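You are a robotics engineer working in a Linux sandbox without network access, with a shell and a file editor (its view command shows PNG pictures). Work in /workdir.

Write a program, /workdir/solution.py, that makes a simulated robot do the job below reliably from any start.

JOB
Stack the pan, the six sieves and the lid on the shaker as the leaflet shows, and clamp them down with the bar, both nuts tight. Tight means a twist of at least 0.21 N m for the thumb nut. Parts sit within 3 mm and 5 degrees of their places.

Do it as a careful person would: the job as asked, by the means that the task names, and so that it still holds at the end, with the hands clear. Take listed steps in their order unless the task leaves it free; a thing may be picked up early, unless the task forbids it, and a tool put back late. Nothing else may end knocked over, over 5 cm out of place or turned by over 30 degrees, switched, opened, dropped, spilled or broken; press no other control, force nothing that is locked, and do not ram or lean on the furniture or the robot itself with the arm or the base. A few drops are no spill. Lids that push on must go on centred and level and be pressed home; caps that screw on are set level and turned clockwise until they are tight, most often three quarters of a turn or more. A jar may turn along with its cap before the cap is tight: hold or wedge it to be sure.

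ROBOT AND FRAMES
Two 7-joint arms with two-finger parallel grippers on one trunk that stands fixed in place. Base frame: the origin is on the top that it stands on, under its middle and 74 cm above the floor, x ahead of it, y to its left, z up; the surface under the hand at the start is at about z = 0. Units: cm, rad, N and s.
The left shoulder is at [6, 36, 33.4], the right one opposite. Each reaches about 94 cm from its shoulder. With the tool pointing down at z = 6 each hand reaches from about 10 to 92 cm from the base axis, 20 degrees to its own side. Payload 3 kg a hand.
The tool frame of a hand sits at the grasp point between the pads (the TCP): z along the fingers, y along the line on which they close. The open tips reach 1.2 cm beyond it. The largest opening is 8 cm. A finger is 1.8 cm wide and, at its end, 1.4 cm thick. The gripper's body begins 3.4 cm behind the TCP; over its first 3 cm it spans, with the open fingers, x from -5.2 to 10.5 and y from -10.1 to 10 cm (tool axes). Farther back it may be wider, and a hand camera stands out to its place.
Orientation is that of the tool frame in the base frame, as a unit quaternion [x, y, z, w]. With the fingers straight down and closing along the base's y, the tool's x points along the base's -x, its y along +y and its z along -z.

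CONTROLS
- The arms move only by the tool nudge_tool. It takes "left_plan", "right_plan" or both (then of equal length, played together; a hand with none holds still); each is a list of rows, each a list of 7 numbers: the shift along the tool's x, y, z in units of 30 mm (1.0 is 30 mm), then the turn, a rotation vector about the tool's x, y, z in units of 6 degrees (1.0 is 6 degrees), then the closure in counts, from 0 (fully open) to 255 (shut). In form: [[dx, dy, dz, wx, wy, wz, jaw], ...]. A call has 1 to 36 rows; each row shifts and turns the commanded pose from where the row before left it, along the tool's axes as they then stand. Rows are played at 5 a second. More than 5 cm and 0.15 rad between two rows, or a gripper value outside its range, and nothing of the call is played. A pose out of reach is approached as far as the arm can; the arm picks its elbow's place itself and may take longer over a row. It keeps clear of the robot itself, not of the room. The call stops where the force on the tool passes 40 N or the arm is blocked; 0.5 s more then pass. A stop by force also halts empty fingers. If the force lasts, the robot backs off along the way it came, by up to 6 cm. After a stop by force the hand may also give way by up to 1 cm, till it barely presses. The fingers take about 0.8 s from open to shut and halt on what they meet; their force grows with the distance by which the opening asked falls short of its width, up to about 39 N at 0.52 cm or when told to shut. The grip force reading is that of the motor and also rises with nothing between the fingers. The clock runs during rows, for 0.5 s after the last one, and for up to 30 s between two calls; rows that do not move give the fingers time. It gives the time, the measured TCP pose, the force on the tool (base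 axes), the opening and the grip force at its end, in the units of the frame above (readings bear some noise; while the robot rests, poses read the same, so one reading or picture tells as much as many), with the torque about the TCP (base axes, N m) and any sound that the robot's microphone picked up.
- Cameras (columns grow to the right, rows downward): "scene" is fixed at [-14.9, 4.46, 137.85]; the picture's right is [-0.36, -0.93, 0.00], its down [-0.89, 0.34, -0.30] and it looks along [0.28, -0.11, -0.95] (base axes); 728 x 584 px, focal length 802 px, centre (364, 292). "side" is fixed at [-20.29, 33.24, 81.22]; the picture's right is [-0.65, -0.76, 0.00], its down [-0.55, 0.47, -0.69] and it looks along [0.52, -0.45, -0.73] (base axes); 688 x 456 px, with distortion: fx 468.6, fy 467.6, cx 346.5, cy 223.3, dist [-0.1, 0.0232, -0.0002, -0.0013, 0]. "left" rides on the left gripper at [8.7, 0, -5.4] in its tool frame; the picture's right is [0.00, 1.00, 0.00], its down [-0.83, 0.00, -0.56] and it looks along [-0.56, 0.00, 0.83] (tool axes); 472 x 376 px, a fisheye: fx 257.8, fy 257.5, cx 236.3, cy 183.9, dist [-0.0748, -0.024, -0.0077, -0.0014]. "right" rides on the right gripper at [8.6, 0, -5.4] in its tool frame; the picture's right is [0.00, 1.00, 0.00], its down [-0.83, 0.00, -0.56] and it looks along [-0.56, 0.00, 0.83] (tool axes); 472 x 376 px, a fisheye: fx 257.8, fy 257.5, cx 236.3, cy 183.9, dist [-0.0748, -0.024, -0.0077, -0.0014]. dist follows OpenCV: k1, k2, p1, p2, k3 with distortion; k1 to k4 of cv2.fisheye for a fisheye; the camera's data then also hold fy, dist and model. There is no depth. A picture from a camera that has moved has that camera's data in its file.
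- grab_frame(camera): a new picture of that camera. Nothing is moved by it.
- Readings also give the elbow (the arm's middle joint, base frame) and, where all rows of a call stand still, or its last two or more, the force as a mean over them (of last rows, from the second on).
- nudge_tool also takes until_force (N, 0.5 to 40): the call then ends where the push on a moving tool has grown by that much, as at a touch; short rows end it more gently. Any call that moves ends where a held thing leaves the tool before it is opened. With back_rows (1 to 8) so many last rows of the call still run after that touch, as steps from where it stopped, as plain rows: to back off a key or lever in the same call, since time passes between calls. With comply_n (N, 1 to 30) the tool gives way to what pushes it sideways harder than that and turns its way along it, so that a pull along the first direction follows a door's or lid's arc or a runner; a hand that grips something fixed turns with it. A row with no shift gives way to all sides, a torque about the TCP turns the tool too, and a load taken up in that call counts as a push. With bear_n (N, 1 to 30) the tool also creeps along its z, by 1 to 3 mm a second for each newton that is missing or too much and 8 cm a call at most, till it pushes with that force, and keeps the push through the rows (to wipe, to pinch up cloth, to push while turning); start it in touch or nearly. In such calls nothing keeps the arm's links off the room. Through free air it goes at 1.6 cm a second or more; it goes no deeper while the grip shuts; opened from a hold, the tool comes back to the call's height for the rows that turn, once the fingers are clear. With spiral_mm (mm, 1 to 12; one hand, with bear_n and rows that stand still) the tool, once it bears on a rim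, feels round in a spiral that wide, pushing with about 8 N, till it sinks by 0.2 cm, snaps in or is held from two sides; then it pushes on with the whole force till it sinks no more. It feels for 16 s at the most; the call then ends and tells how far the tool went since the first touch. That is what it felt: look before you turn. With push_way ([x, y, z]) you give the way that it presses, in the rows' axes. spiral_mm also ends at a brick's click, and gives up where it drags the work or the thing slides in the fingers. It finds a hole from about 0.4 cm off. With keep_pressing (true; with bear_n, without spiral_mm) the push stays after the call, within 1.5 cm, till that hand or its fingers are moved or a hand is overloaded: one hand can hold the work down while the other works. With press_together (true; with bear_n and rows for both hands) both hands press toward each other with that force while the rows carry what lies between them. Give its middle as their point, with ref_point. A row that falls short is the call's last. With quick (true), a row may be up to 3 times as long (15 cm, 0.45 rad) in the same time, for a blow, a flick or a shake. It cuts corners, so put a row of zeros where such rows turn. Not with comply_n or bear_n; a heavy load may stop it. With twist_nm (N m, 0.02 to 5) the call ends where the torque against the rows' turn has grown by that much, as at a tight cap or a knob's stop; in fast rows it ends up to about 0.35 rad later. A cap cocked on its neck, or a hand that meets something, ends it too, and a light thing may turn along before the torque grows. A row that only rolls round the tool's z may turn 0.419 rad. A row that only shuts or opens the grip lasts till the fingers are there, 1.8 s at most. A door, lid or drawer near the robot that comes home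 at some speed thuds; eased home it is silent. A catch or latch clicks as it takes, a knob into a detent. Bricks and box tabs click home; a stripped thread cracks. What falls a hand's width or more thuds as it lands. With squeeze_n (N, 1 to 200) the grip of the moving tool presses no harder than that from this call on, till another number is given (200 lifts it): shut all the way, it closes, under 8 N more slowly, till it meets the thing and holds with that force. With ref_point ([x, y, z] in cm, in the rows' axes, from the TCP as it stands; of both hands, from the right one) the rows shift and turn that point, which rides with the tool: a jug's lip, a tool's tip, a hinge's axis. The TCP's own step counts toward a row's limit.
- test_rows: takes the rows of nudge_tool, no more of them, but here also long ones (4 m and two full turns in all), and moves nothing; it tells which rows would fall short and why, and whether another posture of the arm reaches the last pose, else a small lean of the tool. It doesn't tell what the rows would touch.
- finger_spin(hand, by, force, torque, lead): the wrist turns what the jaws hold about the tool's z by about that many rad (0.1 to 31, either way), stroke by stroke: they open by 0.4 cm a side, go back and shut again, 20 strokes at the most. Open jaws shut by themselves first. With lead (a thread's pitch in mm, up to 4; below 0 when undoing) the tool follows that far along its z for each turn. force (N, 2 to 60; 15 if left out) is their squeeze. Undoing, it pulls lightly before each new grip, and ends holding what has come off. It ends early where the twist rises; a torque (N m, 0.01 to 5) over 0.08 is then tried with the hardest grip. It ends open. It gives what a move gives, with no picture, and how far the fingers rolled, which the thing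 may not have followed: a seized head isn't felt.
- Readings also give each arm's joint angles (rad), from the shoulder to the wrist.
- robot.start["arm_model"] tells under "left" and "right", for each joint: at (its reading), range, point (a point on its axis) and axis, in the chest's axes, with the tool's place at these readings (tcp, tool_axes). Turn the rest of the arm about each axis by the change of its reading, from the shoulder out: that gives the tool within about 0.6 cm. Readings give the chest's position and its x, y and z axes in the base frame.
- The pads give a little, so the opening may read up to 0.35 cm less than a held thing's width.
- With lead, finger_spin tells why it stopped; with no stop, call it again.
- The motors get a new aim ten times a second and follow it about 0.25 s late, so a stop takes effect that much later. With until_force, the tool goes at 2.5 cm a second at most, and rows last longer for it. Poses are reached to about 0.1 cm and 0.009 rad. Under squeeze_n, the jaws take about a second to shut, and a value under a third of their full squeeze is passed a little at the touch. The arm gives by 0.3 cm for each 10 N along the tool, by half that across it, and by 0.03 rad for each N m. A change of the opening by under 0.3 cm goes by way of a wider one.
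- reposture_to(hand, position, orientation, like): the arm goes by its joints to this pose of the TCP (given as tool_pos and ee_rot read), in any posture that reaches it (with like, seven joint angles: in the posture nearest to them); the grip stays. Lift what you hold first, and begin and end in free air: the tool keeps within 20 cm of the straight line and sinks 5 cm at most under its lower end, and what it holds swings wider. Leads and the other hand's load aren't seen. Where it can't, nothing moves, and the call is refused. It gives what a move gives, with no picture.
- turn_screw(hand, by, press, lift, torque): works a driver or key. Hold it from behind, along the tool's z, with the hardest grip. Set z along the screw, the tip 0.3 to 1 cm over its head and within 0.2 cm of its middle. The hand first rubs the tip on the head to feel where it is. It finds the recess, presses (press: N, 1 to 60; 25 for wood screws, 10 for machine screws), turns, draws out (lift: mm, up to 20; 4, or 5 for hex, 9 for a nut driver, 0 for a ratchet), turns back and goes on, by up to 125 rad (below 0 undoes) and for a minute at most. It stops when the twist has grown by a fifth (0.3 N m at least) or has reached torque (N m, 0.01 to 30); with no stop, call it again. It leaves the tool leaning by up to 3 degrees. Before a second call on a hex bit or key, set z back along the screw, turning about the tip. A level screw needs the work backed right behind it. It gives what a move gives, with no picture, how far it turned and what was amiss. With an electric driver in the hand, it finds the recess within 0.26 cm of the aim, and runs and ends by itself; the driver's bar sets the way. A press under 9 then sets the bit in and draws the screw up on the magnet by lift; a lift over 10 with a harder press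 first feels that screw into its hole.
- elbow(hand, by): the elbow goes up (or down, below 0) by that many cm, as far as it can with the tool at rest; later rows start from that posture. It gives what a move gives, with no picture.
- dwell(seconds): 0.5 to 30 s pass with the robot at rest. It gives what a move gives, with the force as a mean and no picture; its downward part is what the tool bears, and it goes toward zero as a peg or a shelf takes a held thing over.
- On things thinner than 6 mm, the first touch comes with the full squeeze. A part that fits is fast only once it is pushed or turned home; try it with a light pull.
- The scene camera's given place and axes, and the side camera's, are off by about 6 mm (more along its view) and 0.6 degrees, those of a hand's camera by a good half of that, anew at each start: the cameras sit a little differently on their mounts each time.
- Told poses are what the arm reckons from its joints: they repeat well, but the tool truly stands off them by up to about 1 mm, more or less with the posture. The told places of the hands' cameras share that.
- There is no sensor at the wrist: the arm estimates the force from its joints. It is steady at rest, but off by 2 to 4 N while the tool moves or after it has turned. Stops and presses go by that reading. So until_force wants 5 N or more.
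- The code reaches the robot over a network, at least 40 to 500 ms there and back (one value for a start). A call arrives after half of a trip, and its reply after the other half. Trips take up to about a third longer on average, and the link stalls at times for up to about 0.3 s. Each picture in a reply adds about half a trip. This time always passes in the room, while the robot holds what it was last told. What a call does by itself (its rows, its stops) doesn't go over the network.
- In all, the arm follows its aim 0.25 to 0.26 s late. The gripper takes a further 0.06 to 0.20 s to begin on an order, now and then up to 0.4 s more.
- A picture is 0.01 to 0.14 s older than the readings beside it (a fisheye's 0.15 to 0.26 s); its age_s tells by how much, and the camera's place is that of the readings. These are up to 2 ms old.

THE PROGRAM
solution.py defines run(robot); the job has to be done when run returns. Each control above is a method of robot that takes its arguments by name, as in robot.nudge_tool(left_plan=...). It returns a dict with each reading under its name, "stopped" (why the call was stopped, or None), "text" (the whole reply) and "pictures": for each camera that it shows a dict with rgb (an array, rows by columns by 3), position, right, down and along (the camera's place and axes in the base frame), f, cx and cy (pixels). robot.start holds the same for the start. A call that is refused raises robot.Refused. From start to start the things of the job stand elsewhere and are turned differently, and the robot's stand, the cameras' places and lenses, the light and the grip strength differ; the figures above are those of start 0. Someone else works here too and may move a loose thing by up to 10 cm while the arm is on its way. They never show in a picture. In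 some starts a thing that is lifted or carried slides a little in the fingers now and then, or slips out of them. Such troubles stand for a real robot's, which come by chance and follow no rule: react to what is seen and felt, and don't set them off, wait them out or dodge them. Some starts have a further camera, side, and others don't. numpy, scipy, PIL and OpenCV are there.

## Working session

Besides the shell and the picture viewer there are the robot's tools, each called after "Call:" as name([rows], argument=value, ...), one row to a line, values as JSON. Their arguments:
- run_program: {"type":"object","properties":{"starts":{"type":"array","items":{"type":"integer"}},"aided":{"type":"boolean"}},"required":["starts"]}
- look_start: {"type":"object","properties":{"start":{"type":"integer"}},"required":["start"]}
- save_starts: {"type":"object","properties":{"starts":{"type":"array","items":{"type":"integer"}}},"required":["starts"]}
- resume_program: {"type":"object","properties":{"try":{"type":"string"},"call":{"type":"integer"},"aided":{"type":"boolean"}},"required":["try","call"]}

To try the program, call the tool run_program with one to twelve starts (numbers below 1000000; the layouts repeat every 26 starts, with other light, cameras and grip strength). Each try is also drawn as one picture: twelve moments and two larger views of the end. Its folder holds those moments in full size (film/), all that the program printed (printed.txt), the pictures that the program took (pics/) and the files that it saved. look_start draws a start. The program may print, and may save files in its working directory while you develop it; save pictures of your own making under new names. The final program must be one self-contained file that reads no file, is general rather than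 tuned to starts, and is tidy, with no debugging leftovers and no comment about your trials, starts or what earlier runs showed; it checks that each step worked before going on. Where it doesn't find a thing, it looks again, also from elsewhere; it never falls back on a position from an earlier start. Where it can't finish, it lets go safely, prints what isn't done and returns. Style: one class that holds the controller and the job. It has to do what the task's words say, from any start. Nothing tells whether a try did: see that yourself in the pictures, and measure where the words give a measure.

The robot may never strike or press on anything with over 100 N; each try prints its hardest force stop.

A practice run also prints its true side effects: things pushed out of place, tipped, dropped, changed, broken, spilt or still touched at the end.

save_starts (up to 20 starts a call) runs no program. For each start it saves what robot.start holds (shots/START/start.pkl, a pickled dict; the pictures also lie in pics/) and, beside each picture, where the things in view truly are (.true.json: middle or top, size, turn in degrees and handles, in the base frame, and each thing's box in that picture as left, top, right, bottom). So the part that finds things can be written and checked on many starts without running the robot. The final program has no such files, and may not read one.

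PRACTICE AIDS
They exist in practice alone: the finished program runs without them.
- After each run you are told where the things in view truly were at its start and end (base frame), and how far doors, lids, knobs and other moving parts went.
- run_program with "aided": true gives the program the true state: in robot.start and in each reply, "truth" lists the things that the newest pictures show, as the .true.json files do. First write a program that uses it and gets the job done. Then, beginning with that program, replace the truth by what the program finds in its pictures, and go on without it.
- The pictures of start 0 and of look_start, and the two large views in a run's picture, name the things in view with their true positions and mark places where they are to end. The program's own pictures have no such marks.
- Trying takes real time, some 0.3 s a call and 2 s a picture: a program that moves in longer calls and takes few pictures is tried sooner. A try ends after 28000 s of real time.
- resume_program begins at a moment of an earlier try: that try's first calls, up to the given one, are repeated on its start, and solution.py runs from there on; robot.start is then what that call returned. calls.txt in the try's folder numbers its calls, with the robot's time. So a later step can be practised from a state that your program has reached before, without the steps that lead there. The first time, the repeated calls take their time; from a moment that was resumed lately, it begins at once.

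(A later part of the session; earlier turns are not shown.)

```bash
cd /workdir; cat src/p_job.py
```

```text
    # ------------------------------------------------------------ picking up and setting down

    def examine(self, hand, thing):
        """Measures a thing from close by; tells whether it is there, and what it was taken for."""
        name, view = thing["name"], self.look(hand)
        if not self.knows(thing) or thing["name"] != name:
            return False
        fit = fit_bar(view, thing) if name == "bar" else fit_level(view, thing, 0.6)
        if fit["match"] < 0.3:
            self.forget(thing)
            return False
        thing.update(at=fit["at"], axes=fit["axes"])
        return True

    def grip(self, hand, thing, way):
        """From close above a thing: goes down and shuts the fingers on it; tells whether they hold it properly."""
        point, axes = grip_pose(thing, way)
        if not (self.slide(hand, *back_along(way, point, axes, 3.5))
                and self.slide(hand, point, axes, step=0.5, until_force=10)):
            return False
        self.set_opening(hand, 0, squeeze_n=SQUEEZE)
        if abs(self.width(hand) + 0.1 - SHAPES[thing["shape"]]["width"]) > 0.4:
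            self.set_opening(hand, SHAPES[thing["shape"]]["opening"])
            return False
        tcp, axes = self.pose(hand)
        self.held[hand] = dict(way["load"], at=(thing["at"] - tcp) @ axes * [1, 0, 1], thing=thing)
        return True

    def drag(self, hand, thing, way):
        """From close above a thing: presses on its top, pulls it along and comes back a little higher."""
        point, axes = grip_pose(thing, way)
        self.slide(hand, *back_along(way, point, axes, 2))
        self.slide(hand, point - UP, axes, step=0.15, until_force=6)
        self.slide(hand, self.aim[hand][0] + way["pull"], step=0.55, bear_n=8)
        thing.update(at=thing["at"] + (self.pose(hand)[0] - point) * [1, 1, 0], misses=0, shifted=True)
        self.slide(hand, self.pose(hand)[0] + 1.5 * UP)
        self.slide(hand, point + 1.5 * UP)

    def take(self, thing, way):
        """From the top of a way: looks at the thing, grips it and lifts it; tells whether the hand then holds it."""
        hand, name = way["hand"], thing["name"]
        top, self.working = self.aim[hand], hand
        self.set_opening(hand, way["opening"])

        def in_reach(back):
            point, axes = grip_pose(thing, way)
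            return (self.knows(thing) and thing["name"] == name and np.linalg.norm(point - way["point"]) < 3
                    and np.linalg.norm(turn_between(axes, way["axes"])) < 0.3
                    and self.line_is_free(hand, *back_along(way, point, axes, back), thing))

        if np.linalg.norm(way["back"]) > 10:
            self.look(hand)
        if in_reach(7):
            low = back_along(way, *grip_pose(thing, way), 7)
            if self.slide(hand, *low) and self.examine(hand, thing) and in_reach(0):
                low = back_along(way, *grip_pose(thing, way), 7)
                if "pull" in way:
                    self.drag(hand, thing, way)
                elif self.grip(hand, thing, way):
                    self.forget(thing)
                else:
                    self.failed.append(way)
                self.slide(hand, *low, step=2)
            self.slide(hand, *top)
        return self.held[hand] is not None

    def check_load(self, hand, view):
        self.held[hand].update(fit_load(view, self.held[hand], *self.pose(hand)))

    def let_go(self, hand, opening):
        self.held[hand] = None
        self.set_opening(hand, opening)

    def set_aside(self, hand, name=None, offset=0.0):
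        """Sets the load down on a free spot of the bench."""
        for _ in range(4):
            load = self.held[hand]
            way = load and self.reach(chain(self.spot_ways(hand, name, offset), self.spot_ways(hand)))
            if not way:
                continue
            self.check_load(hand, self.look(hand))
            point, axes = tool_for(load, way["at"], rot_z(way["yaw"]))
            if distance(way["at"] + 2 * UP, self.obstacles()) < SHAPES[load["shape"]]["radius"] + 1:
                continue
            top = self.aim[hand]
            self.slide(hand, point + 4.5 * UP, axes)
            self.slide(hand, point + 1.2 * UP, step=0.5, until_force=10)
            self.slide(hand, point - 0.8 * UP, step=0.15, until_force=8)
            if self.held[hand]:
                self.let_go(hand, SHAPES[load["shape"]]["opening"])
                if load["thing"].get("fallen"):
                    self.fell_at = way["at"]
                else:
                    self.things.append(dict(load["thing"], **way["thing"], shifted=True, misses=0))
            self.slide(hand, *top)

    def turn_over(self, giver):
        """Hands the load to the other hand, which grips it from its other side."""
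        load, taker = self.held[giver], OTHER[giver]
        shape, facing = OTHER_SIDE[load["shape"]], rot_vec([np.pi / 2 * MIRROR[giver][0], 0, 0])
        poses = [tool_for(load, HANDOVER, facing @ rot_z(spin)) for spin in np.radians(range(0, 360, 45))]
        goals = [dict(hand=giver, point=point, axes=axes, cost=0.0) for point, axes in poses]
        if not self.reach(self.approaches(goals, self.obstacles(), self.tool_balls(giver))):
            return
        tcp, tool = self.pose(giver)
        axes = tool @ load["axes"] @ rot_vec([np.pi, 0, 0])
        thing = dict(load["thing"], shape=shape, axes=axes, at=tcp + tool @ load["at"] - SHAPES[shape]["height"] * axes[:, 2])
        grip = dict(hand=taker, cost=0.0, load=held_as(shape), roll=0, floor=0, opening=SHAPES[shape]["opening"])
        back = 12 * axes[:, 2]
        goals = [grip_goal(dict(thing, at=thing["at"] + back), dict(grip, spin=spin)) for spin in (np.pi / 2, -np.pi / 2)]
        for way in islice(self.approaches(goals, self.obstacles(), hand_balls(8)), 4):
            if self.travel(taker, way["top"]):
                self.set_opening(taker, way["opening"])
                if self.grip(taker, thing, dict(way, back=back)):
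                    self.let_go(giver, SHAPES[load["shape"]]["opening"])
                self.slide(taker, way["point"], step=2)
                break

    def recover(self, name):
        """After a fall: a round part that lies aslant, raised or upside down is set upright on the bench."""
        for _ in range(5):
            site, self.fell_at = self.fell_at, None
            thing = site is not None and name != "bar" and self.find_fallen(name, site)
            if not thing:
                return
            self.things.append(thing)
            way, self.fell_at = self.reach(self.grip_ways(thing, name, 0.0, False)), thing["at"]
            self.forget(thing)
            if not way:
                continue
            hand, top = way["hand"], self.aim[way["hand"]]
            self.opening[hand] = way["opening"]
            if not self.grip(hand, thing, way):
                self.failed.append(way)
            self.slide(hand, *back_along(way, way["point"], way["axes"], 7), step=2)
            self.slide(hand, *top)
            if self.held[hand] and thing["shape"] not in UPRIGHT:
                self.turn_over(hand)
            for hand in HANDS:
                self.set_aside(hand)

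    def fetch(self, name, offset):
        """Picks a part up so that it can go on to its seat, shifting it first where needed; returns the hand."""
        misses = 0
        for _ in range(16):
            self.recover(name)
            thing = self.find(name)
            way = self.reach(self.pick_ways(thing, name, offset))
            if not way:
                thing["misses"] += 2
                self.look_at(thing["at"], (18, 26, 36))
            elif not self.take(thing, way):
                thing["misses"] += 1
                misses += 1
                if misses > 1:
                    self.failed.append(way)
            elif way["direct"]:
                return way["hand"]
            else:
                self.set_aside(way["hand"], name, offset)
        raise Stuck(f"the {name} could not be picked up")

    # ------------------------------------------------------------ seating

    def aim_at_seat(self, hand, name, offset, view):
        """The seat's place: between the shaker's axis and the middle of what lies below, where that shows."""
        at = self.seat_place(hand, name, offset)
        if name in ("bar", "nut") or self.held[hand]["lean"]:
            return at
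        below = as_shaker(self.shaker_for.get(hand, self.shaker))
        if self.placed:
            below = dict(shape=shape_of(self.placed[-1]), at=self.seat_place(hand, self.placed[-1]), axes=np.eye(3))
        fit = fit_level(view, below, 0.3)
        return at + (fit["match"] > 0.4) * (fit["at"] - at) * [0.6, 0.6, 0]

    def feel_for_seat(self, hand, point, clear):
        """Lowers the load till it touches, and where that is too high, round about; tells whether it sank home."""
        heights = []

        def touch(shift):
            self.slide(hand, point + shift + clear * UP, step=1.0)
            if self.held[hand]:
                self.slide(hand, point + shift - UP, step=0.15, until_force=8)
            return self.pose(hand)[0][2] - point[2]

        for shift in FEELERS:
            heights.append(touch(shift))
            if not self.held[hand]:
                return False
            if heights[-1] < max(0.16, max(heights) - 0.3):
                return True
            clear = max(heights) + 0.6
            self.slide(hand, point + shift + clear * UP)
            if np.ptp(heights) > 0.3:
                break
        touch(FEELERS[np.argmin(heights) if np.ptp(heights) > 0.3 else 0])
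        return False

    def inspect_seat(self, hand, name, at, yaw):
        """From above a seat: the part as it lies there, or None, and how far off it is; up to 1 is good."""
        view = self.picture(hand)
        part = dict(shape=shape_of(name), at=at, axes=rot_z(yaw * (name == "bar")))
        lifts = twist_grid(np.eye(6)[:3], (1.2, 0.15), (1.2, 0.15), (0.6, 0.3)) + [0, 0, 0.6, 0, 0, 0]
        fits = [fit_pose([view], guess, np.diag([0.2, 0.2, 0.15, 0.04, 0.04, 0.02]))
                for guess in (fit_level(view, part, 0.3), search_pose(view, part, lifts))]
        fit = fits[1] if fits[1]["match"] > fits[0]["match"] + 0.05 else fits[0]
        if fit["match"] < 0.3:
            return None, np.inf
        off, tilt = fit["at"] - at, np.arccos(min(fit["axes"][2, 2], 1))
        return fit, max(np.hypot(*off[:2]) / 0.35, off[2] / 0.25, tilt / 0.055)

    def seat(self, hand, name, offset):
        """Takes the load to the shaker and seats it; tells whether it sits right, or else is to be fetched anew."""
        load = self.held[hand]
        way = self.reach(self.seat_ways(hand, name, load, offset))
        if not way:
            return False
        top, over, clear = self.aim[hand], way["point"] + min(7, way["back"][2]) * UP, CLEAR.get(name, 1.3)
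        for attempt in range(4):
            at, sank, fast = self.seat_place(hand, name, offset), False, False
            self.slide(hand, over)
            if self.held[hand]:
                view = self.picture(hand)
                self.check_load(hand, view)
                at = self.aim_at_seat(hand, name, offset, view)
                point, axes = tool_for(self.held[hand], at, rot_z(way["yaw"]))
                self.slide(hand, point + clear * UP, axes)
                sank = self.feel_for_seat(hand, point, clear)
            if name == "nut" and self.held[hand]:
                fast = self.screw_down(hand, NUT_HOME + SHAPES[name]["grip"])
            self.let_go(hand, SHAPES[load["shape"]]["width"] + 1.2)
            self.slide(hand, self.aim[hand][0] * [1, 1, 0] + over * UP, step=1.5)
            self.slide(hand, over, way["axes"])
            part, fault = self.inspect_seat(hand, name, at, way["yaw"])
            seated = fast if name == "nut" else fault < (1.7 if sank else 1.0)
            if seated or part is None:
                self.fell_at = None if seated else at
                self.slide(hand, *top)
                return seated
            again = dict(way, load=held_as(load["shape"], load["lean"], load["shift"]), spin=way["yaw"],
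                         roll=0, floor=0, opening=0)
            if attempt == 3 or not self.grip(hand, dict(load["thing"], at=part["at"], axes=np.eye(3)), again):
                break
            self.slide(hand, self.aim[hand][0] + (clear + 0.5) * UP, step=0.3, until_force=15)
            if self.state["stopped"] and self.held[hand]:
                self.let_go(hand, SHAPES[load["shape"]]["width"] + 1.2)
                break
        self.slide(hand, self.aim[hand][0] * [1, 1, 0] + over * UP)
        self.slide(hand, *top)
        raise Stuck(f"the {name} does not sit right on the shaker")

    # ------------------------------------------------------------ the nuts

    def spin(self, hand, by, **options):
        """Spins a nut with the fingers and rolls the open hand back; returns the turn and whether the nut resisted."""
        wrist, axes = self.joints(hand)[6], self.aim[hand][1]
        self.state = self.robot.finger_spin(hand=hand, by=by, force=15, lead=np.sign(by) * NUT_PITCH, **options)
        turn, resisted = abs(self.state["fingers rolled"]), self.stopped_by("torque")
        point, rolled = self.aim[hand] = self.pose(hand)
        self.let_go(hand, SHAPES["nut"]["opening"])
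        self.slide(hand, point, rolled @ rot_z((wrist - self.joints(hand)[6]) * MIRROR[hand][6] / 2))
        self.slide(hand, point, axes)
        return turn, resisted

    def screw_down(self, hand, height):
        """Runs a nut down till the tool is at that height; tells whether it is tight. One that jams is undone."""
        turned = 0.0
        for _ in range(6):
            turn, resisted = self.spin(hand, 20, torque=0.3)
            turned += turn
            if resisted and turned < NUT_RUN:
                self.spin(hand, -turned - 4)
                break
            if (resisted or turned > NUT_OVERRUN) and self.wring(hand, height) > TIGHT:
                return True
        return False

    def wring(self, hand, height):
        """Turns a nut with the hardest grip, asking less of each stroke; returns the twist that it withstood."""
        point, axes = np.r_[self.aim[hand][0][:2], height], self.aim[hand][1]
        if not within_limits(follow(hand, self.joints(hand)[None], (0, 0, 0), STROKE * axes[:, 2])).all():
            axes = axes @ rot_z(-STROKE)
        for twist in TWISTS:
            self.slide(hand, point, axes)
            self.set_opening(hand, 0, squeeze_n=200)
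            gripped = abs(self.width(hand) - SHAPES["nut"]["width"]) < 0.4
            rode_over = gripped and self.slide(hand, point, axes @ rot_z(STROKE), turn_step=0.05, twist_nm=twist)
            withstood = self.stopped_by("torque")
            self.set_opening(hand, SHAPES["nut"]["opening"])
            if not rode_over:
                return twist * withstood
        return 0.0

    # ------------------------------------------------------------ the job

    def install(self, name, offset):
        for _ in range(6):
            hand = self.fetch(name, offset)
            if self.seat(hand, name, offset):
                self.placed.append(name)
                return
            self.set_aside(hand, name, offset)
        raise Stuck(f"the {name} could not be brought to its seat")

    def run(self):
        try:
            self.locate_shaker()
            for name, offset in STEPS:
                self.install(name, offset)
            print("The stack is built and clamped.")
        except (Stuck, self.robot.Refused) as trouble:
            print(f"Stopped: {trouble}. Not done: {', '.join(name for name, _ in STEPS[len(self.placed):])}.")
        for hand in HANDS:
            self.set_aside(hand)
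            self.park(hand)


def run(robot):
    SieveStacker(robot).run()
```

```bash
cd /workdir; cat src/o_look.py src/d_fit.py
```

```text
    # ------------------------------------------------------------ looking

    def picture(self, camera):
        """A new view from a camera, with the solids that may block it."""
        view = remounted(as_view(self.robot.grab_frame(camera=camera)["pictures"][camera]), self.mounts[camera])
        view["arms"] = [solid((6, y, 0), (0, 0, 12), 8.0) for y in (36, -36)]
        for hand in HANDS:
            centres, radii, _ = arm_balls(hand, self.joints(hand), self.tool_balls(hand))
            view["arms"] += [solid(centre, rounding=radius) for centre, radius in zip(centres, radii)]
        return view

    def look(self, camera):
        view = self.picture(camera)
        self.note(view)
        return view

    def note(self, view):
        """Brings the list of things up to date with a view."""
        screens = view["arms"] + self.obstacles(loose=False)
        by_hand = view["model"] == "fisheye"

        def blur(at):
            return np.linalg.norm(at - view["origin"]) ** 2 / (100 * view["origin"][2]) if by_hand else 0.6

        def shows(at):
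            return (at[0] > -3 and blur(at) < 1.3 and sight_room(view, at, screens) > 0
                    and distance(at * [1, 1, 0], self.fixtures) > 0.8)

        unseen = list(self.things)
        for found in spot_things(view, shows):
            thing = next((old for old in unseen if same_thing(old, found)), None)
            if thing is None:
                thing = dict(found, votes={}, blur=np.inf, sightings=0, reads=0, misses=0)
                self.things.append(thing)
            unseen = [old for old in unseen if old is not thing]
            doubt = blur(found["at"])
            if doubt < 1.3 * thing["blur"] or np.linalg.norm((found["at"] - thing["at"])[:2]) > 2 * doubt + 0.5:
                thing.update(shape=found["shape"], at=found["at"], axes=same_way(found["axes"], thing["axes"]), blur=doubt)
            thing["sightings"] += 1 + by_hand
            name_thing(thing, *(band_vote(view, found) if found["shape"] in ("sieve", "pan") and by_hand else (None, 0.0)))
        for thing in unseen:
            radius = min(SHAPES[thing["shape"]]["radius"], 5)
            rim = thing["at"] + (radius + 1) * rot_z(np.arange(6.0))[:, :, 0]
            if (by_hand and thing["shape"] in EDGES and blur(thing["at"]) < 0.55 and in_picture(view, rim).all()
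                    and sight_room(view, thing["at"] + 1.5 * UP, screens) > radius + 0.5
                    and fit_level(view, thing, 0.45, 0.15)["match"] < 0.5):
                self.forget(thing)

    def knows(self, thing):
        return any(other is thing for other in self.things)

    def forget(self, thing):
        self.things = [other for other in self.things if other is not thing]

    def ring_views(self):
        """Views that may show the shaker: the scene camera's, then those of the hands as they sweep the bench from on high."""
        for hand in HANDS:
            self.park(hand)
        yield self.picture("scene")
        for swing, hand in product((0.0, 0.5, -0.5), HANDS):
            if self.travel(hand, PARKED + swing * np.eye(7)[0]):
                yield self.picture(hand)
            self.park(hand)

    def locate_shaker(self):
        """Finds the shaker and the leaflet, measures the shaker with both hands, and notes what lies about."""
        for view in self.ring_views():
            contrast, ring = find_ring(view)
            if contrast < 0.3:
                continue
            self.shaker, self.things = np.r_[ring, 0.0], []
            foot, _ = find_leaflet(view, self.shaker)
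            self.set_fixtures(foot)
            self.note(view)
            views = [seen for hand in HANDS for seen in self.calibrate_hand(hand, foot)]
            if self.shaker_for:
                break
        else:
            raise Stuck("the shaker was not found")
        shift, self.things = np.r_[self.shaker[:2] - ring, 0], []
        self.set_fixtures(foot + shift)
        if view["model"] != "fisheye":
            self.mounts["scene"][:3] = shift @ view["axes"]
            self.note(remounted(view, self.mounts["scene"]))
        for view in views:
            self.note(view)

    def set_fixtures(self, leaflet):
        self.fixtures = (pole_solids() + shaker_solids(self.shaker) + room_solids(self.shaker)
                         + [leaflet_solid(leaflet[:2], leaflet[2])])

    def calibrate_hand(self, hand, leaflet):
        """Looks at the shaker from all sides and then from between its rods; returns the views, put right."""
        views, start, doubt = [], self.shaker, 0.2 if self.shaker_for else 1.5
        self.working = hand
        for yaw in range(0, 360, 90):
            if self.reach(self.view_ways(np.r_[self.shaker[:2], RING_TOP], (32, 40), [hand], (yaw, yaw - 30, yaw + 30))):
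                views.append(self.picture(hand))
        place, mount, matched = calibrate(views, start, doubt)
        if matched >= 2 or (matched and self.shaker_for):
            if not self.shaker_for:
                self.shaker = place
                self.set_fixtures(leaflet)
            self.shaker_for[hand] = place
            way = self.reach(chain(*(self.seat_ways(hand, "pan", held_as("pan", lean)) for lean in (0, -np.pi / 4))))
            if way:
                self.opening[hand] = 7.0
                for height in (12, 4.5):
                    self.slide(hand, way["point"] + height * UP)
                    views.append(self.picture(hand))
                self.slide(hand, way["point"] + way["back"])
                self.shaker_for[hand], mount, _ = calibrate(views, start, doubt)
            self.mounts[hand] = mount
        return [remounted(view, self.mounts[hand]) for view in views]

    def look_at(self, target, heights, yaws=range(0, 360, 30)):
        way = self.reach(self.view_ways(target, heights, HANDS, yaws))
        return way and self.look(way["hand"])

    def searches(self):
        """Looks from ever more places, pausing after each."""
        yield
        yield from self.read_bands()
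        for hand in HANDS:
            self.park(hand)
        for camera in ("scene", *HANDS):
            self.look(camera)
        yield
        yield from self.read_bands()
        for y, x in product((-15, 15, -40, 40), (-18, 0, 22)):
            self.look_at(np.r_[self.shaker[:2] + (x, y), 0], (30, 40))
            yield
            yield from self.read_bands()

    def read_bands(self):
        """Looks closely at each sieve or pan that has no name yet, pausing after each look."""
        for thing, sides in product(list(self.things), ((0, 360), (0, 180), (180, 360))):
            if thing["name"] is None and thing["reads"] < 5 and self.knows(thing):
                thing["reads"] += 1
                self.look_at(thing["at"], (13, 18, 26, 36), range(*sides, 30))
                yield

    def overviews(self, site):
        for hand in HANDS:
            self.park(hand)
        yield self.look("scene")
        yield self.look_at(site * [1, 1, 0], (30, 40))

    def find_fallen(self, name, site):
        """Looks for a round part that fell at a site; returns it if it doesn't stand upright on the bench."""
        shape, known = shape_of(name), [dict(thing) for thing in self.things]
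        taken = [np.r_[self.shaker[:2], RING_TOP]] + [thing["at"] + 2 * UP for thing in known]
        for high in filter(None, self.overviews(site)):
            for centre in spot_fallen(high, shape, site, taken)[:4]:
                taken.append(centre)
                close = [self.look_at(centre, (13, 18, 26), range(yaw, yaw + 120, 30)) for yaw in (0, 120, 240)]
                if close.count(None) > 1:
                    continue
                fit = fit_fallen([high, *filter(None, close)], shape, centre)
                if not stands(fit) and fit["match"] > 0.39 and distance(middle_of(fit), self.obstacles(loose=False)) > 0.6:
                    self.things = known
                    return dict(fit, name=name, fallen=True)
                was, now = (any(thing["name"] in (name, None) and same_thing(thing, fit) for thing in things)
                            for things in (known, self.things))
                if now and not was:
                    return None
        return None

    def find(self, name):
        for _ in self.searches():
            found = [thing for thing in self.things if thing["name"] == name and thing["misses"] < 9]
            if found:
                return max(found, key=lambda thing: min(thing["sightings"], 6) - 2 * thing["misses"])
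        raise Stuck(f"the {name} was not found within reach")


# ---------------------------------------------------------------- fitting outlines

# The edges that outline a shape: the radius or the half sides, the height, the part that shows and a shift along x.
NEAR, FAR, ALL = 1, -1, 0
EDGES = {
    "shaker": [(3.44, 5.46, NEAR, 0), (3.44, 5.91, FAR, 0), (2.79, 5.89, NEAR, 0), (2.79, 5.48, FAR, 0),
               ((4.53, 7.54), 5.18, NEAR, 0), ((4.53, 7.54), 5.52, FAR, 0), ((6.95, 8.45), 4.07, FAR, 0)],
    "pan": [(2.8, 2.61, NEAR, 0), (2.82, 0.48, NEAR, 0), (2.94, 2.68, FAR, 0), (2.75, 0.71, FAR, 0)],
    "sieve": [(2.79, 2.43, NEAR, 0), (2.94, 2.13, NEAR, 0), (2.91, 0.75, NEAR, 0), (2.96, 2.44, FAR, 0), (2.75, 0.7, FAR, 0)],
    "lid": [(2.88, 1.02, NEAR, 0), (1.55, 0.94, NEAR, 0), (0.94, 3.02, NEAR, 0),
            (2.91, 0.96, FAR, 0), (1.55, 1.41, FAR, 0), (0.7, 3.18, FAR, 0)],
    "nut": [(1.43, 1.82, NEAR, 0), (1.46, 0.55, NEAR, 0), (1.43, 1.78, FAR, 0), (0.42, 1.79, ALL, 0)],
    "bar": [((7.69, 1.59), 0.0, NEAR, 0), ((7.69, 1.59), 1.14, FAR, 0), (1.0, 1.17, ALL, 0),
            (0.48, 1.16, ALL, STUD_SPAN), (0.48, 1.16, ALL, -STUD_SPAN)],
    "upturned pan": [(2.48, 2.8, NEAR, 0), (2.62, 2.3, NEAR, 0), (2.9, 2.2, NEAR, 0),
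                     (2.95, 2.28, FAR, 0), (2.94, 0.05, NEAR, 0)],
    "upturned sieve": [(2.92, 0.3, NEAR, 0), (2.9, 1.7, NEAR, 0), (2.7, 2.05, NEAR, 0),
                       (2.97, 2.0, FAR, 0), (2.42, 2.6, FAR, 0), (2.5, 1.85, FAR, 0)],
    "upturned lid": [(2.45, 3.2, NEAR, 0), (2.92, 2.52, NEAR, 0), (2.97, 2.7, FAR, 0)],
    "upturned nut": [(1.47, 0.2, NEAR, 0), (1.48, 1.26, ALL, 0), (0.86, 1.72, NEAR, 0), (0.41, 1.78, ALL, 0)],
}
LEVEL = np.eye(6)[[0, 1, 5]]
TILTS = rot_vec([0.26 * ring * rot_z(2 * np.pi * k / (1 + 5 * ring))[:, 0] for ring in range(7) for k in range(1 + 5 * ring)])


def outline(shape, eye):
    """Points on the edges of a shape that show from the eye, and the edges' directions, in the shape's frame."""
    points, tangents = [], []
    for size, height, part, shift in EDGES[shape]:
        if np.ndim(size):
            xs, ys = (np.linspace(0.4 - half, half - 0.4, int(4 * half) + 2) for half in size)
            rows = np.array([(x, s * size[1], 0, s) for s in (1, -1) for x in xs]
                            + [(s * size[0], y, s, 0) for s in (1, -1) for y in ys])
            xy, outward = rows[:, :2], rows[:, 2:]
        else:
            outward = rot_z(np.linspace(0, 2 * np.pi, 8 + int(16 * size), endpoint=False))[:, :2, 0]
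            xy = size * outward + [shift, 0]
        shows = part * ((eye[:2] - xy) * outward).sum(1) >= 0
        points.append(at_height(xy[shows], height))
        tangents.append(np.cross(at_height(outward[shows], 0.0), UP))
    return np.concatenate(points), np.concatenate(tangents)


def edge_normals(view, points, tangents):
    pixels = project(view, points)
    along = project(view, points + 0.01 * tangents) - pixels
    return pixels, along[:, ::-1] * [1, -1] / (np.linalg.norm(along, axis=1, keepdims=True) + 1e-9)


def edge_strength(view, pixels, normals):
    """How strongly the picture changes across, and not along, an edge with these normals."""
    xx, xy, yy = np.moveaxis(sample(view["edges"], pixels, cv2.INTER_CUBIC), -1, 0)
    across = xx * normals[..., 0] ** 2 + 2 * xy * normals[..., 0] * normals[..., 1] + yy * normals[..., 1] ** 2
    return np.maximum(np.sqrt(abs(across)) - np.sqrt(abs(xx + yy - across)), 0) * (sample(view["usable"], pixels) > 0.99)


def match_edges(view, points, tangents, reach):
    """For each point the nearby pixel where an edge runs its way, that edge's normal and the match's weight."""
    pixels, normals = edge_normals(view, points, tangents)
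    steps = np.arange(-reach, reach + 0.01, 0.125)
    strength = edge_strength(view, pixels[:, None] + steps[:, None] * normals[:, None], normals[:, None])
    peaks = (strength[:, 1:-1] > strength[:, :-2]) & (strength[:, 1:-1] >= strength[:, 2:])
    strength = strength[:, 1:-1] * peaks
    best = (strength / (1 + (steps[1:-1] / reach) ** 2)).argmax(1)
    found = strength[np.arange(len(best)), best]
    return pixels + steps[1:-1][best, None] * normals, normals, found ** 2 / (found ** 2 + FAINT ** 2)


def moved(thing, twist):
    """A thing after a shift and a turn about its place, six numbers in base axes."""
    return dict(thing, at=thing["at"] + twist[:3], axes=rot_vec(twist[3:]) @ thing["axes"])


def seen_outline(view, thing):
    """The outline of a thing as a view shows it; from below, that of its other side."""
    shape, eye = thing["shape"], (view["origin"] - thing["at"]) @ thing["axes"]
    if eye[2] > 1 or shape not in OTHER_SIDE:
        return outline(shape, eye)
    top = SHAPES[shape]["height"] * UP
    points, tangents = outline(OTHER_SIDE[shape], top + eye * [1, 1, -1])
    return top + points * [1, 1, -1], tangents


def search_pose(view, thing, twists, penalties=0.0):
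    """The thing moved by the one of the twists (n, 6) that best lays its outline on edges, with a score for that."""
    points, tangents = (local @ thing["axes"].T for local in seen_outline(view, thing))
    _, normals = edge_normals(view, thing["at"] + points, tangents)
    tried = thing["at"] + twists[:, None, :3] + points @ np.swapaxes(rot_vec(twists[:, 3:]), 1, 2)
    strength = edge_strength(view, project(view, tried), normals)
    scores = (strength / (strength + FAINT)).mean(1) - penalties
    return dict(moved(thing, twists[scores.argmax()]), score=scores.max())


def twist_grid(freedoms, *ranges):
    """Twists that step through the freedoms (rows of six), each over its range: a reach and a step."""
    steps = [np.arange(-round(reach / step), round(reach / step) + 1) * step for reach, step in ranges]
    return np.stack(np.meshgrid(*steps), -1).reshape(-1, len(ranges)) @ freedoms


def fit_pose(views, thing, freedoms, reaches=(2.5, 1.5, 1.5)):
    """Moves a thing till its outline lies on the edges; each freedom is a twist as large as the doubt about it.

    The thing that is returned also tells the share of its outline that found an edge, and its twist's covariance.
    """
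    amounts, steps = np.zeros(len(freedoms)), 1e-3 * np.eye(len(freedoms))
    for reach in reaches:
        now, matches = moved(thing, amounts @ freedoms), []
        for view in views:
            points, tangents = seen_outline(view, now)
            edges = match_edges(view, now["at"] + points @ now["axes"].T, tangents @ now["axes"].T, reach)
            matches.append((view, points, *edges))
        weights = np.concatenate([match[-1] for match in matches])

        def misses(amounts):
            there = moved(thing, amounts @ freedoms)
            return np.concatenate([((project(view, there["at"] + points @ there["axes"].T) - pixels) * normals).sum(1)
                                   for view, points, pixels, normals, _ in matches])

        slopes = np.stack([misses(amounts + step) - misses(amounts - step) for step in steps], 1) / 2e-3
        for _ in range(6):
            miss = misses(amounts)
            weighted = slopes.T * weights / (1 + (miss / 0.6) ** 2)
            spread = np.linalg.inv(weighted @ slopes + np.eye(len(amounts)))
            amounts = amounts - spread @ (weighted @ miss + amounts)
    return dict(moved(thing, amounts @ freedoms), doubt=freedoms.T @ spread @ freedoms,
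                match=float((weights / (1 + (misses(amounts) / 0.8) ** 4)).mean()))


def fit_level(view, thing, reach, step=0.1):
    """Fits a thing that stands at a known height, within reach of where it is thought to be."""
    return fit_pose([view], search_pose(view, thing, twist_grid(LEVEL[:2], (reach, step), (reach, step))), 0.3 * LEVEL[:2])


def fit_round(view, shape, centre):
    """Fits a round thing on the bench to a circle that was seen, which may be its edge at any height."""
    drift = on_sight(view, centre, centre[2] + 1) - centre
    freedoms = np.c_[rot_z(np.arctan2(drift[1], drift[0])).T[:2], np.zeros((2, 3))]
    guess = dict(shape=shape, at=on_sight(view, centre, 1.5) * [1, 1, 0], axes=np.eye(3))
    twists = twist_grid(freedoms, (0.3 + 1.2 * np.hypot(*drift[:2]), 0.12), (0.36, 0.12))
    return fit_pose([view], search_pose(view, guess, twists), 0.3 * LEVEL[:2])


def fit_bar(view, bar):
    """Fits the bar, which may lie on the bench, on its rest or aslant between the two."""
    fits, yaw = [], np.arctan2(bar["axes"][1, 0], bar["axes"][0, 0])
    for height, pitch in [(0, 0), (1.4, 0)] + [(7.7 * abs(pitch), pitch) for pitch in (-0.16, -0.1, 0.1, 0.16)]:
        guess = dict(bar, at=on_sight(view, bar["at"], height), axes=rot_z(yaw) @ rot_y(pitch))
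        guess = search_pose(view, guess, twist_grid(LEVEL, (0.75, 0.15), (0.75, 0.15), (0.075, 0.015)))
        fits.append(fit_pose([view], guess, np.diag([0.3, 0.3, 0.15, 0.04, 0.04, 0.03])))
    return max(fits, key=lambda fit: fit["match"])


def fit_fallen(views, shape, centre):
    """Fits what lies near the first view's line of sight to centre.

    That is any round thing that stands on the bench, or else one of this shape that lies raised, aslant or upside down.
    """
    size, fits = SHAPES[shape], []
    middles = [on_sight(views[0], centre, height) for height in (1.3, 2.6, 3.9, 5.5, 7.0)]
    shifts, free = twist_grid(LEVEL[:2], *[(1.5, size["radius"] / 10)] * 2), np.diag([0.5, 0.5, 0.7, 0.15, 0.15, 0.15])
    for view in views[1:]:
        for other in (*UPRIGHT, OTHER_SIDE[shape]):
            guess = fit_level(view, dict(shape=other, at=middles[0] * [1, 1, 0], axes=np.eye(3)), 2.0, 0.15)
            fits.append((fit_pose(views, guess, np.diag([0.3, 0.3, 0.05, 0.02, 0.02, 0.02])), 0.0))
        soft, eye = dict(view, edges=cv2.GaussianBlur(view["edges"], (0, 0), 1.0)), view["origin"]
        for side, handicap in ((shape, 0.02), (OTHER_SIDE[shape], 0.05)):
            guesses = [search_pose(soft, dict(shape=side, at=at - axes[:, 2] * size["height"] / 2, axes=axes), shifts)
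                       for axes, at in product(TILTS, middles) if axes[:, 2] @ (eye - at) > 0.35 * np.linalg.norm(eye - at)]
            for guess in sorted(guesses, key=lambda guess: -guess["score"])[:8]:
                fits.append((fit_pose(views, fit_pose([view], guess, free, (4, 2)), free, (6, 4, 2.5, 1.5)), handicap))
    fit, _ = max(fits, key=lambda pair: pair[0]["match"] - pair[1])
    return dict(fit, axes=Rotation.align_vectors([fit["axes"][:, 2]], [UP])[0].as_matrix())


def fit_load(view, load, tcp, axes):
    """The load as it lies in the fingers now: it may have slid, most likely toward their tips, and tipped."""
    expected = dict(shape=load["shape"], at=tcp + axes @ load["at"], axes=axes @ load["axes"])
    shifts, tip = np.c_[axes.T, np.zeros((3, 3))], np.r_[np.cross(axes[:, 1], expected["at"] - tcp), axes[:, 1]]
    amounts = twist_grid(np.eye(3), (0.6, 0.1), (1.0, 0.1), (0.24, 0.03))
    slid = search_pose(view, expected, amounts @ [shifts[0], shifts[2], tip], abs(amounts) @ [0.15, 0.03, 0.15])
    kept, slid = (fit_pose([view], thing, np.r_[0.04 * shifts, [0.01 * tip]], (2, 1.5)) for thing in (expected, slid))
    if slid["match"] < max(kept["match"] + 0.1, 0.35):
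        return dict(load, match=kept["match"])
    return dict(load, at=(slid["at"] - tcp) @ axes * [1, 0, 1], axes=axes.T @ slid["axes"], match=slid["match"])


def as_shaker(place):
    return dict(shape="shaker", at=np.r_[place[:2], 0.0], axes=rot_z(place[2]))


def calibrate(views, place, doubt):
    """From one hand's views of the empty shaker: the shaker's place (x, y, yaw) and how the camera sits on its mount.

    Each view shows the shaker a little off; that twist is put down to the place, the mount and the arm's own error.
    """
    doubts = np.r_[doubt, doubt, doubt / 10, MOUNT_DOUBT]
    values = np.zeros(len(doubts))
    for reach in (1.6, 0.4, 0.0):
        shaker = as_shaker(place + values[:3])
        normal, push, matched = np.diag(doubts ** -2.0), -values / doubts ** 2, 0
        for view in views:
            view = remounted(view, values[3:])
            seen = search_pose(view, shaker, twist_grid(LEVEL[:2], (reach, 0.1), (reach, 0.1)))
            seen = fit_pose([view], seen, np.diag([0.5, 0.5, 0.5, 0.02, 0.02, 0.03]))
            if seen["match"] > 0.35:
                axes = view["axes"].T
                by_mount = np.block([[-axes, 0 * axes], [np.cross(shaker["at"] - view["origin"], axes), -axes]]).T
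                slopes = np.c_[LEVEL.T, by_mount]
                weighted = slopes.T @ np.linalg.inv(seen["doubt"] + by_mount * ARM_DOUBT ** 2 @ by_mount.T)
                normal += weighted @ slopes
                push += weighted @ np.r_[seen["at"] - shaker["at"], turn_between(shaker["axes"], seen["axes"])]
                matched += 1
        values += np.linalg.solve(normal, push)
    return place + values[:3], values[3:], matched
```

```bash
cd /workdir; cat src/c_see.py src/e_spot.py
```

```text
# ---------------------------------------------------------------- the cameras

# The map of the bench on which things are spotted.
CELL = 0.25
MAP = np.moveaxis(np.mgrid[-8:72:CELL, -70:106:CELL], 0, 2)
# The strength of an edge that only half counts.
FAINT = 0.04
# How far a hand's camera may be off, as a shift and a turn: on its mount, and through the arm in any one posture.
MOUNT_DOUBT = np.array([0.25, 0.25, 0.4, 0.005, 0.005, 0.005])
ARM_DOUBT = np.array([0.04, 0.04, 0.04, 0.0015, 0.0015, 0.0015])


def as_view(picture):
    """A picture as the camera data, colours and edges that the functions below work on."""
    rgb = picture["rgb"].astype(np.float32)
    height, width = rgb.shape[:2]
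    red, green, blue = np.moveaxis(rgb, 2, 0)
    view = dict(origin=np.array(picture["position"], float), model=picture.get("model"), dist=picture.get("dist"),
                axes=np.stack([picture["right"], picture["down"], picture["along"]], 1),
                focal=np.array([picture["f"], picture.get("fy", picture["f"])]),
                centre=np.array([picture["cx"], picture["cy"]]), usable=np.zeros((height, width), np.float32), rgb=rgb,
                plain=np.dstack([(red + green + blue) / 3, 1.5 * (blue - red), 1.5 * (green - (red + blue) / 2)]))
    view["edges"] = edge_tensor(view["plain"])
    view["usable"][2:-2, 2:-2] = 1
    if view["model"] == "fisheye":
        v, u = np.mgrid[:height, :width]
        view["usable"] *= (np.hypot(u - width / 2, v - height / 2) < 0.48 * width) & (v < 0.9 * height)
    return view


def edge_tensor(plain):
    """The products of a picture's slopes along its columns and rows, against the brightness round about."""
    plain = cv2.GaussianBlur(plain, (0, 0), 0.6)
    level = cv2.GaussianBlur(plain[..., 0], (0, 0), 4)[..., None] + 12
    du, dv = np.gradient(plain, axis=1) / level, np.gradient(plain, axis=0) / level
    return np.dstack([(du * du).sum(2), (du * dv).sum(2), (dv * dv).sum(2)])


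def remounted(view, mount):
    """The view with its camera shifted and turned on its mount (six numbers, in the camera's axes)."""
    return dict(view, origin=view["origin"] + view["axes"] @ mount[:3], axes=view["axes"] @ rot_vec(mount[3:]))


def project(view, points):
    """Pixels of points (..., 3); those behind the camera or far aside fall outside the picture."""
    local = (points - view["origin"]) @ view["axes"]
    k, aside = view["dist"], np.hypot(local[..., 0], local[..., 1]) + 1e-9
    angle = np.arctan2(aside, local[..., 2])
    if view["model"] == "fisheye":
        a2 = angle * angle
        flat = local[..., :2] * (angle * (1 + a2 * (k[0] + a2 * (k[1] + a2 * (k[2] + a2 * k[3])))) / aside)[..., None]
    else:
        flat = local[..., :2] / np.maximum(local[..., 2:], 1e-3)
        if k is not None:
            r2 = np.minimum((flat ** 2).sum(-1, keepdims=True), 4)
            flat = (flat * (1 + r2 * (k[0] + r2 * (k[1] + r2 * k[4])) + 2 * (flat @ [k[3], k[2]])[..., None])
                    + r2 * [k[3], k[2]])
    return np.where(angle[..., None] < 1.2, view["centre"] + view["focal"] * flat, -100)


def sample(image, pixels, method=cv2.INTER_LINEAR):
    grid = pixels.astype(np.float32).reshape(len(pixels), -1, 2)
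    return cv2.remap(image, grid, None, method).reshape(pixels.shape[:-1] + image.shape[2:])


def in_picture(view, points):
    return sample(view["usable"], project(view, points)) > 0.99


def sight_room(view, point, solids):
    """How much of the bench round a point shows past the solids, as a radius; below zero the point is hidden."""
    share = np.linspace(1, 3 / np.linalg.norm(point - view["origin"]), 80)
    return (distance(view["origin"] + share[:, None] * (point - view["origin"]), solids) / share).min()


def on_sight(view, point, height):
    """Where the line of sight to a point passes that height."""
    sight = point - view["origin"]
    return point + sight * (height - point[2]) / sight[2]


def at_height(xy, z):
    return np.concatenate([xy, np.broadcast_to(z, np.shape(xy)[:-1])[..., None]], -1)


def kernel_grid(reach):
    steps = np.arange(-round(reach / CELL), round(reach / CELL) + 1) * CELL
    return np.meshgrid(steps, steps, indexing="ij")


def mean_over(image, shape):
    """For each cell of a map, the mean of the map over a shape centred there."""
    return cv2.filter2D(image, -1, (shape / shape.sum()).astype(np.float32), borderType=cv2.BORDER_CONSTANT)


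def find_ring(view):
    """How well the best dark ring on a colourless plate shows, and its middle."""
    pixels = project(view, at_height(MAP, RING_TOP))
    grey, usable = np.log(sample(view["rgb"], pixels) + 8).mean(2), sample(view["usable"], pixels)
    x, y = kernel_grid(5)
    radius, sector = np.hypot(x, y), np.floor((np.arctan2(y, x) / np.pi + 1) * 4) % 8
    contrast = []
    for k in range(8):
        inside, ring, outside = (mean_over(grey, (sector == k) & (radius > low) & (radius < high))
                                 for low, high in ((1.4, 2.4), (2.8, 3.4), (3.8, 4.6)))
        contrast.append(np.minimum(inside, outside) - ring)
    score = np.sort(contrast, 0)[1:4].mean(0) * (mean_over(usable, radius < 5) > 0.99)
    best = np.unravel_index(score.argmax(), score.shape)
    return float(score[best]), MAP[best].copy()


# ---------------------------------------------------------------- spotting things on the bench

# The tints of the sieves' bands, as red against green and blue against green: the direction in degrees, and the strength.
TINTS = dict(zip(SIEVES, ((52, 0.4), (117, 0.32), (-133, 0.45), (-64, 0.7), (-24, 0.8), (-2, 0.8))))
YAWS = np.radians(np.arange(0, 180, 6))


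def chroma(colours):
    """Red and blue against green, as shares of the brightness that calm down in the dark."""
    return (colours[..., ::2] - colours[..., 1:2]) / (colours.mean(-1, keepdims=True) + 10)


def tints(view, points):
    """The chroma of the picture at these points, with the bench, which is the bluest thing about, taken for grey."""
    spots = at_height(MAP[::6, ::6].reshape(-1, 2), 0.0)
    spots = spots[in_picture(view, spots)]
    spots = spots[np.argsort(np.linalg.norm(spots - points.reshape(-1, 3).mean(0), axis=1))[:700]]
    colours = sample(view["rgb"], project(view, spots))
    blueness = chroma(colours) @ [-1, 1]
    bench = np.median(colours[blueness >= np.median(blueness)], 0) + 1
    return chroma(sample(view["rgb"], project(view, points)) * bench.mean() / bench)


def band_vote(view, thing):
    """The name that the wall of a sieve or the pan shows, and a weight up to 1 for how tall and strong it shows."""
    eye = view["origin"] - thing["at"]
    wall = thing["at"] + 2.92 * rot_z(np.arctan2(eye[1], eye[0]) + np.linspace(-0.8, 0.8, 15))[:, :, 0]
    wall = wall + np.multiply.outer([[0.75], [1.15], [1.45], [1.75], [2.13]], UP)
    tall = min(np.linalg.norm(project(view, wall[0, 7]) - project(view, wall[-1, 7])), 10) / 12
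    if tall < 0.25 or np.hypot(*eye[:2]) < 6 or not in_picture(view, wall).all():
        return None, 0.0
    red, blue = np.median(tints(view, wall[1:-1]), (0, 1))
    strength = np.hypot(red, blue)
    if strength > 0.2:
        name = max(TINTS, key=lambda name: np.cos(np.arctan2(blue, red) - np.radians(TINTS[name][0])))
        return name, tall * min(strength / TINTS[name][1], 1) ** 2
    return ("pan", tall ** 1.5) if strength < 0.07 else (None, 0.0)


def edge_field(view, height):
    """For each cell of the map at that height, the doubled direction of the edge there, as long as the edge is clear."""
    pixels = project(view, at_height(MAP, height))
    blur = 0.3 * CELL * view["focal"][0] / max(view["origin"][2], 10)
    yy, xy, xx = np.moveaxis(edge_tensor(sample(cv2.GaussianBlur(view["plain"], (0, 0), blur), pixels)), 2, 0)
    weight = cv2.erode(sample(view["usable"], pixels), None) / (xx + yy + FAINT ** 2)
    return (xx - yy) * weight, 2 * xy * weight


def contour_score(field, size, yaw=0.0):
    """For each cell, how much of a circle (size is its radius) or rectangle (its half sides) round it shows as edges."""
    x, y = kernel_grid(np.max(size) + 1)
    if np.ndim(size):
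        along, across = np.moveaxis(abs(np.dstack([x, y]) @ rot_z(yaw)[:2, :2]) - size, 2, 0)
        weight, normal = np.exp(-(np.maximum(along, across) / 0.45) ** 2), yaw + np.pi / 2 * (across > along)
    else:
        weight, normal = np.exp(-((np.hypot(x, y) - size) / 0.25) ** 2), np.arctan2(y, x)
    return sum(cv2.filter2D(part, -1, weight * wave(2 * normal) / weight.sum()) for part, wave in zip(field, (np.cos, np.sin)))


def peaks(score, enough):
    """The cells where a score is high enough and higher than round about, the highest first."""
    cells = np.argwhere((score == cv2.dilate(score, np.ones((15, 15)))) & (score > enough))
    return sorted(map(tuple, cells), key=lambda cell: -score[cell])


def rest_scores(view):
    """For each yaw and cell, how much of the bar's rest, two blocks and a web, shows brown there."""
    points = at_height(MAP, 1.0)
    brown = (np.minimum(*np.moveaxis(tints(view, points) * [1, -1], 2, 0)) > 0.23) & in_picture(view, points)
    places = [abs(np.dstack(kernel_grid(5.5)) @ rot_z(yaw)[:2, :2]) for yaw in YAWS]
    shapes = [(place[..., 0] < 4.6) & (place[..., 1] < np.where(place[..., 0] > 3.4, 2.5, 1.0)) for place in places]
    return [mean_over(brown.astype(np.float32), shape) for shape in shapes]


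def spot_things(view, shows):
    """The things that a picture shows on the bench; shows tells whether a point of the bench is in sight."""
    low, discs = edge_field(view, 1.2), ("sieve", "pan", "lid")
    scores = [(discs, 2.45, 0.52, [contour_score(edge_field(view, 2.45), 2.85)]),
              (discs, 1.2, 0.54, [contour_score(low, 2.9)]),
              (("tin",), 9.0, 0.75, [contour_score(edge_field(view, 9.0), 3.72)]),
              (("nut",), 1.2, 0.62, [contour_score(low, 1.48)]),
              (("bar",), 1.2, 0.48, [contour_score(low, BAR_HALF[:2], yaw) for yaw in YAWS]),
              (("rest",), 1.0, 0.35, rest_scores(view))]
    found = []
    for shapes, height, enough, by_yaw in scores:
        score = np.max(by_yaw, 0)
        for i, j in peaks(score, enough):
            at = np.r_[MAP[i, j], 0]
            if not shows(at + 1.5 * UP):
                continue
            thing = dict(shape=shapes[0], at=at, axes=rot_z(YAWS[np.argmax([turned[i, j] for turned in by_yaw])]), match=1.0)
            if shapes[0] == "bar":
                thing = fit_bar(view, thing)
            elif shapes[0] in EDGES:
                thing = max((fit_round(view, shape, at + height * UP) for shape in shapes), key=lambda fit: fit["match"])
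            taken = [part for other in found if other["shape"] != "bar" for part in thing_solids(other)]
            if score[i, j] + thing["match"] > enough + 0.6 and distance(thing["at"] + UP, taken) > 0.8:
                found.append(thing)
                if shapes[0] in ("bar", "rest"):
                    break
    return found


def spot_fallen(view, shape, site, taken):
    """The middles of circles that may be a part that fell at a site, the likeliest first; other things lie at taken."""
    heights, scores = (1.2, 2.5, 4.5), []
    for height in heights:
        score = contour_score(edge_field(view, height), 0.97 * SHAPES[shape]["radius"])
        score -= 0.012 * np.linalg.norm(MAP - site[:2], axis=2)
        scores.append(score - sum(0.4 * np.exp(-((MAP - on_sight(view, at, height)[:2]) ** 2).sum(2) / 2) for at in taken))
    return [np.r_[MAP[cell], heights[np.argmax([score[cell] for score in scores])]] for cell in peaks(np.max(scores, 0), 0.2)]


def find_leaflet(view, shaker):
    """The middle of the leaflet's foot and its yaw, where paper best meets bench, and the contrast there."""
    up, across = np.array([np.sin(LEAFLET_LEAN), 0, np.cos(LEAFLET_LEAN)]), np.array([0, 1.0, 0])
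    pairs = [(y * across + 1.2 * up, y * across - [1.2, 0, 0]) for y in np.linspace(-19, 19, 12)]
    pairs += [(s * up + 19.8 * side, s * up + 22.2 * side) for s in np.linspace(2, 16, 6) for side in (across, -across)]
    places = twist_grid(np.eye(3), (8, 0.5), (18, 0.5), (0.14, 0.035)) + [shaker[0] + 21, shaker[1], 0]
    points = at_height(places[:, :2], 0.0)[:, None] + np.reshape(pairs, (-1, 3)) @ np.swapaxes(rot_z(places[:, 2]), 1, 2)
    paper = np.clip(tints(view, points) @ [2.5, -2.5], 0, 1) * (sample(view["plain"], project(view, points))[..., 0] > 50)
    usable = in_picture(view, points)
    contrast = ((paper[:, ::2] - paper[:, 1::2]) * usable[:, ::2] * usable[:, 1::2]).mean(1)
    return places[contrast.argmax()], contrast.max()


def same_thing(known, found):
    apart, limits = np.linalg.norm((known["at"] - found["at"])[:2]), {"bar": 4, "rest": np.inf, "tin": 3}
    if known["shape"] in limits or found["shape"] in limits:
        return known["shape"] == found["shape"] and apart < limits[found["shape"]]
    return apart < 2.5


def same_way(axes, old):
    """The axes of a thing whose ends look alike, pointing the way that they did before."""
    return axes if axes[:, 0] @ old[:, 0] > 0 else axes @ rot_z(np.pi)


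def name_thing(thing, vote, weight):
    """A sieve or the pan gets its name once the votes on its wall are clear; a good new look outweighs old ones."""
    thing["name"] = thing["shape"]
    if thing["shape"] in ("sieve", "pan"):
        votes = thing["votes"] = {name: old * (1 - weight) for name, old in thing["votes"].items()}
        votes[vote] = votes.get(vote, 0) + weight
        name = max(votes, key=votes.get)
        thing["name"] = name if 3 * votes[name] - 2 * sum(votes.values()) > 0.25 else None
        thing["shape"] = "pan" if thing["name"] == "pan" else "sieve"
```

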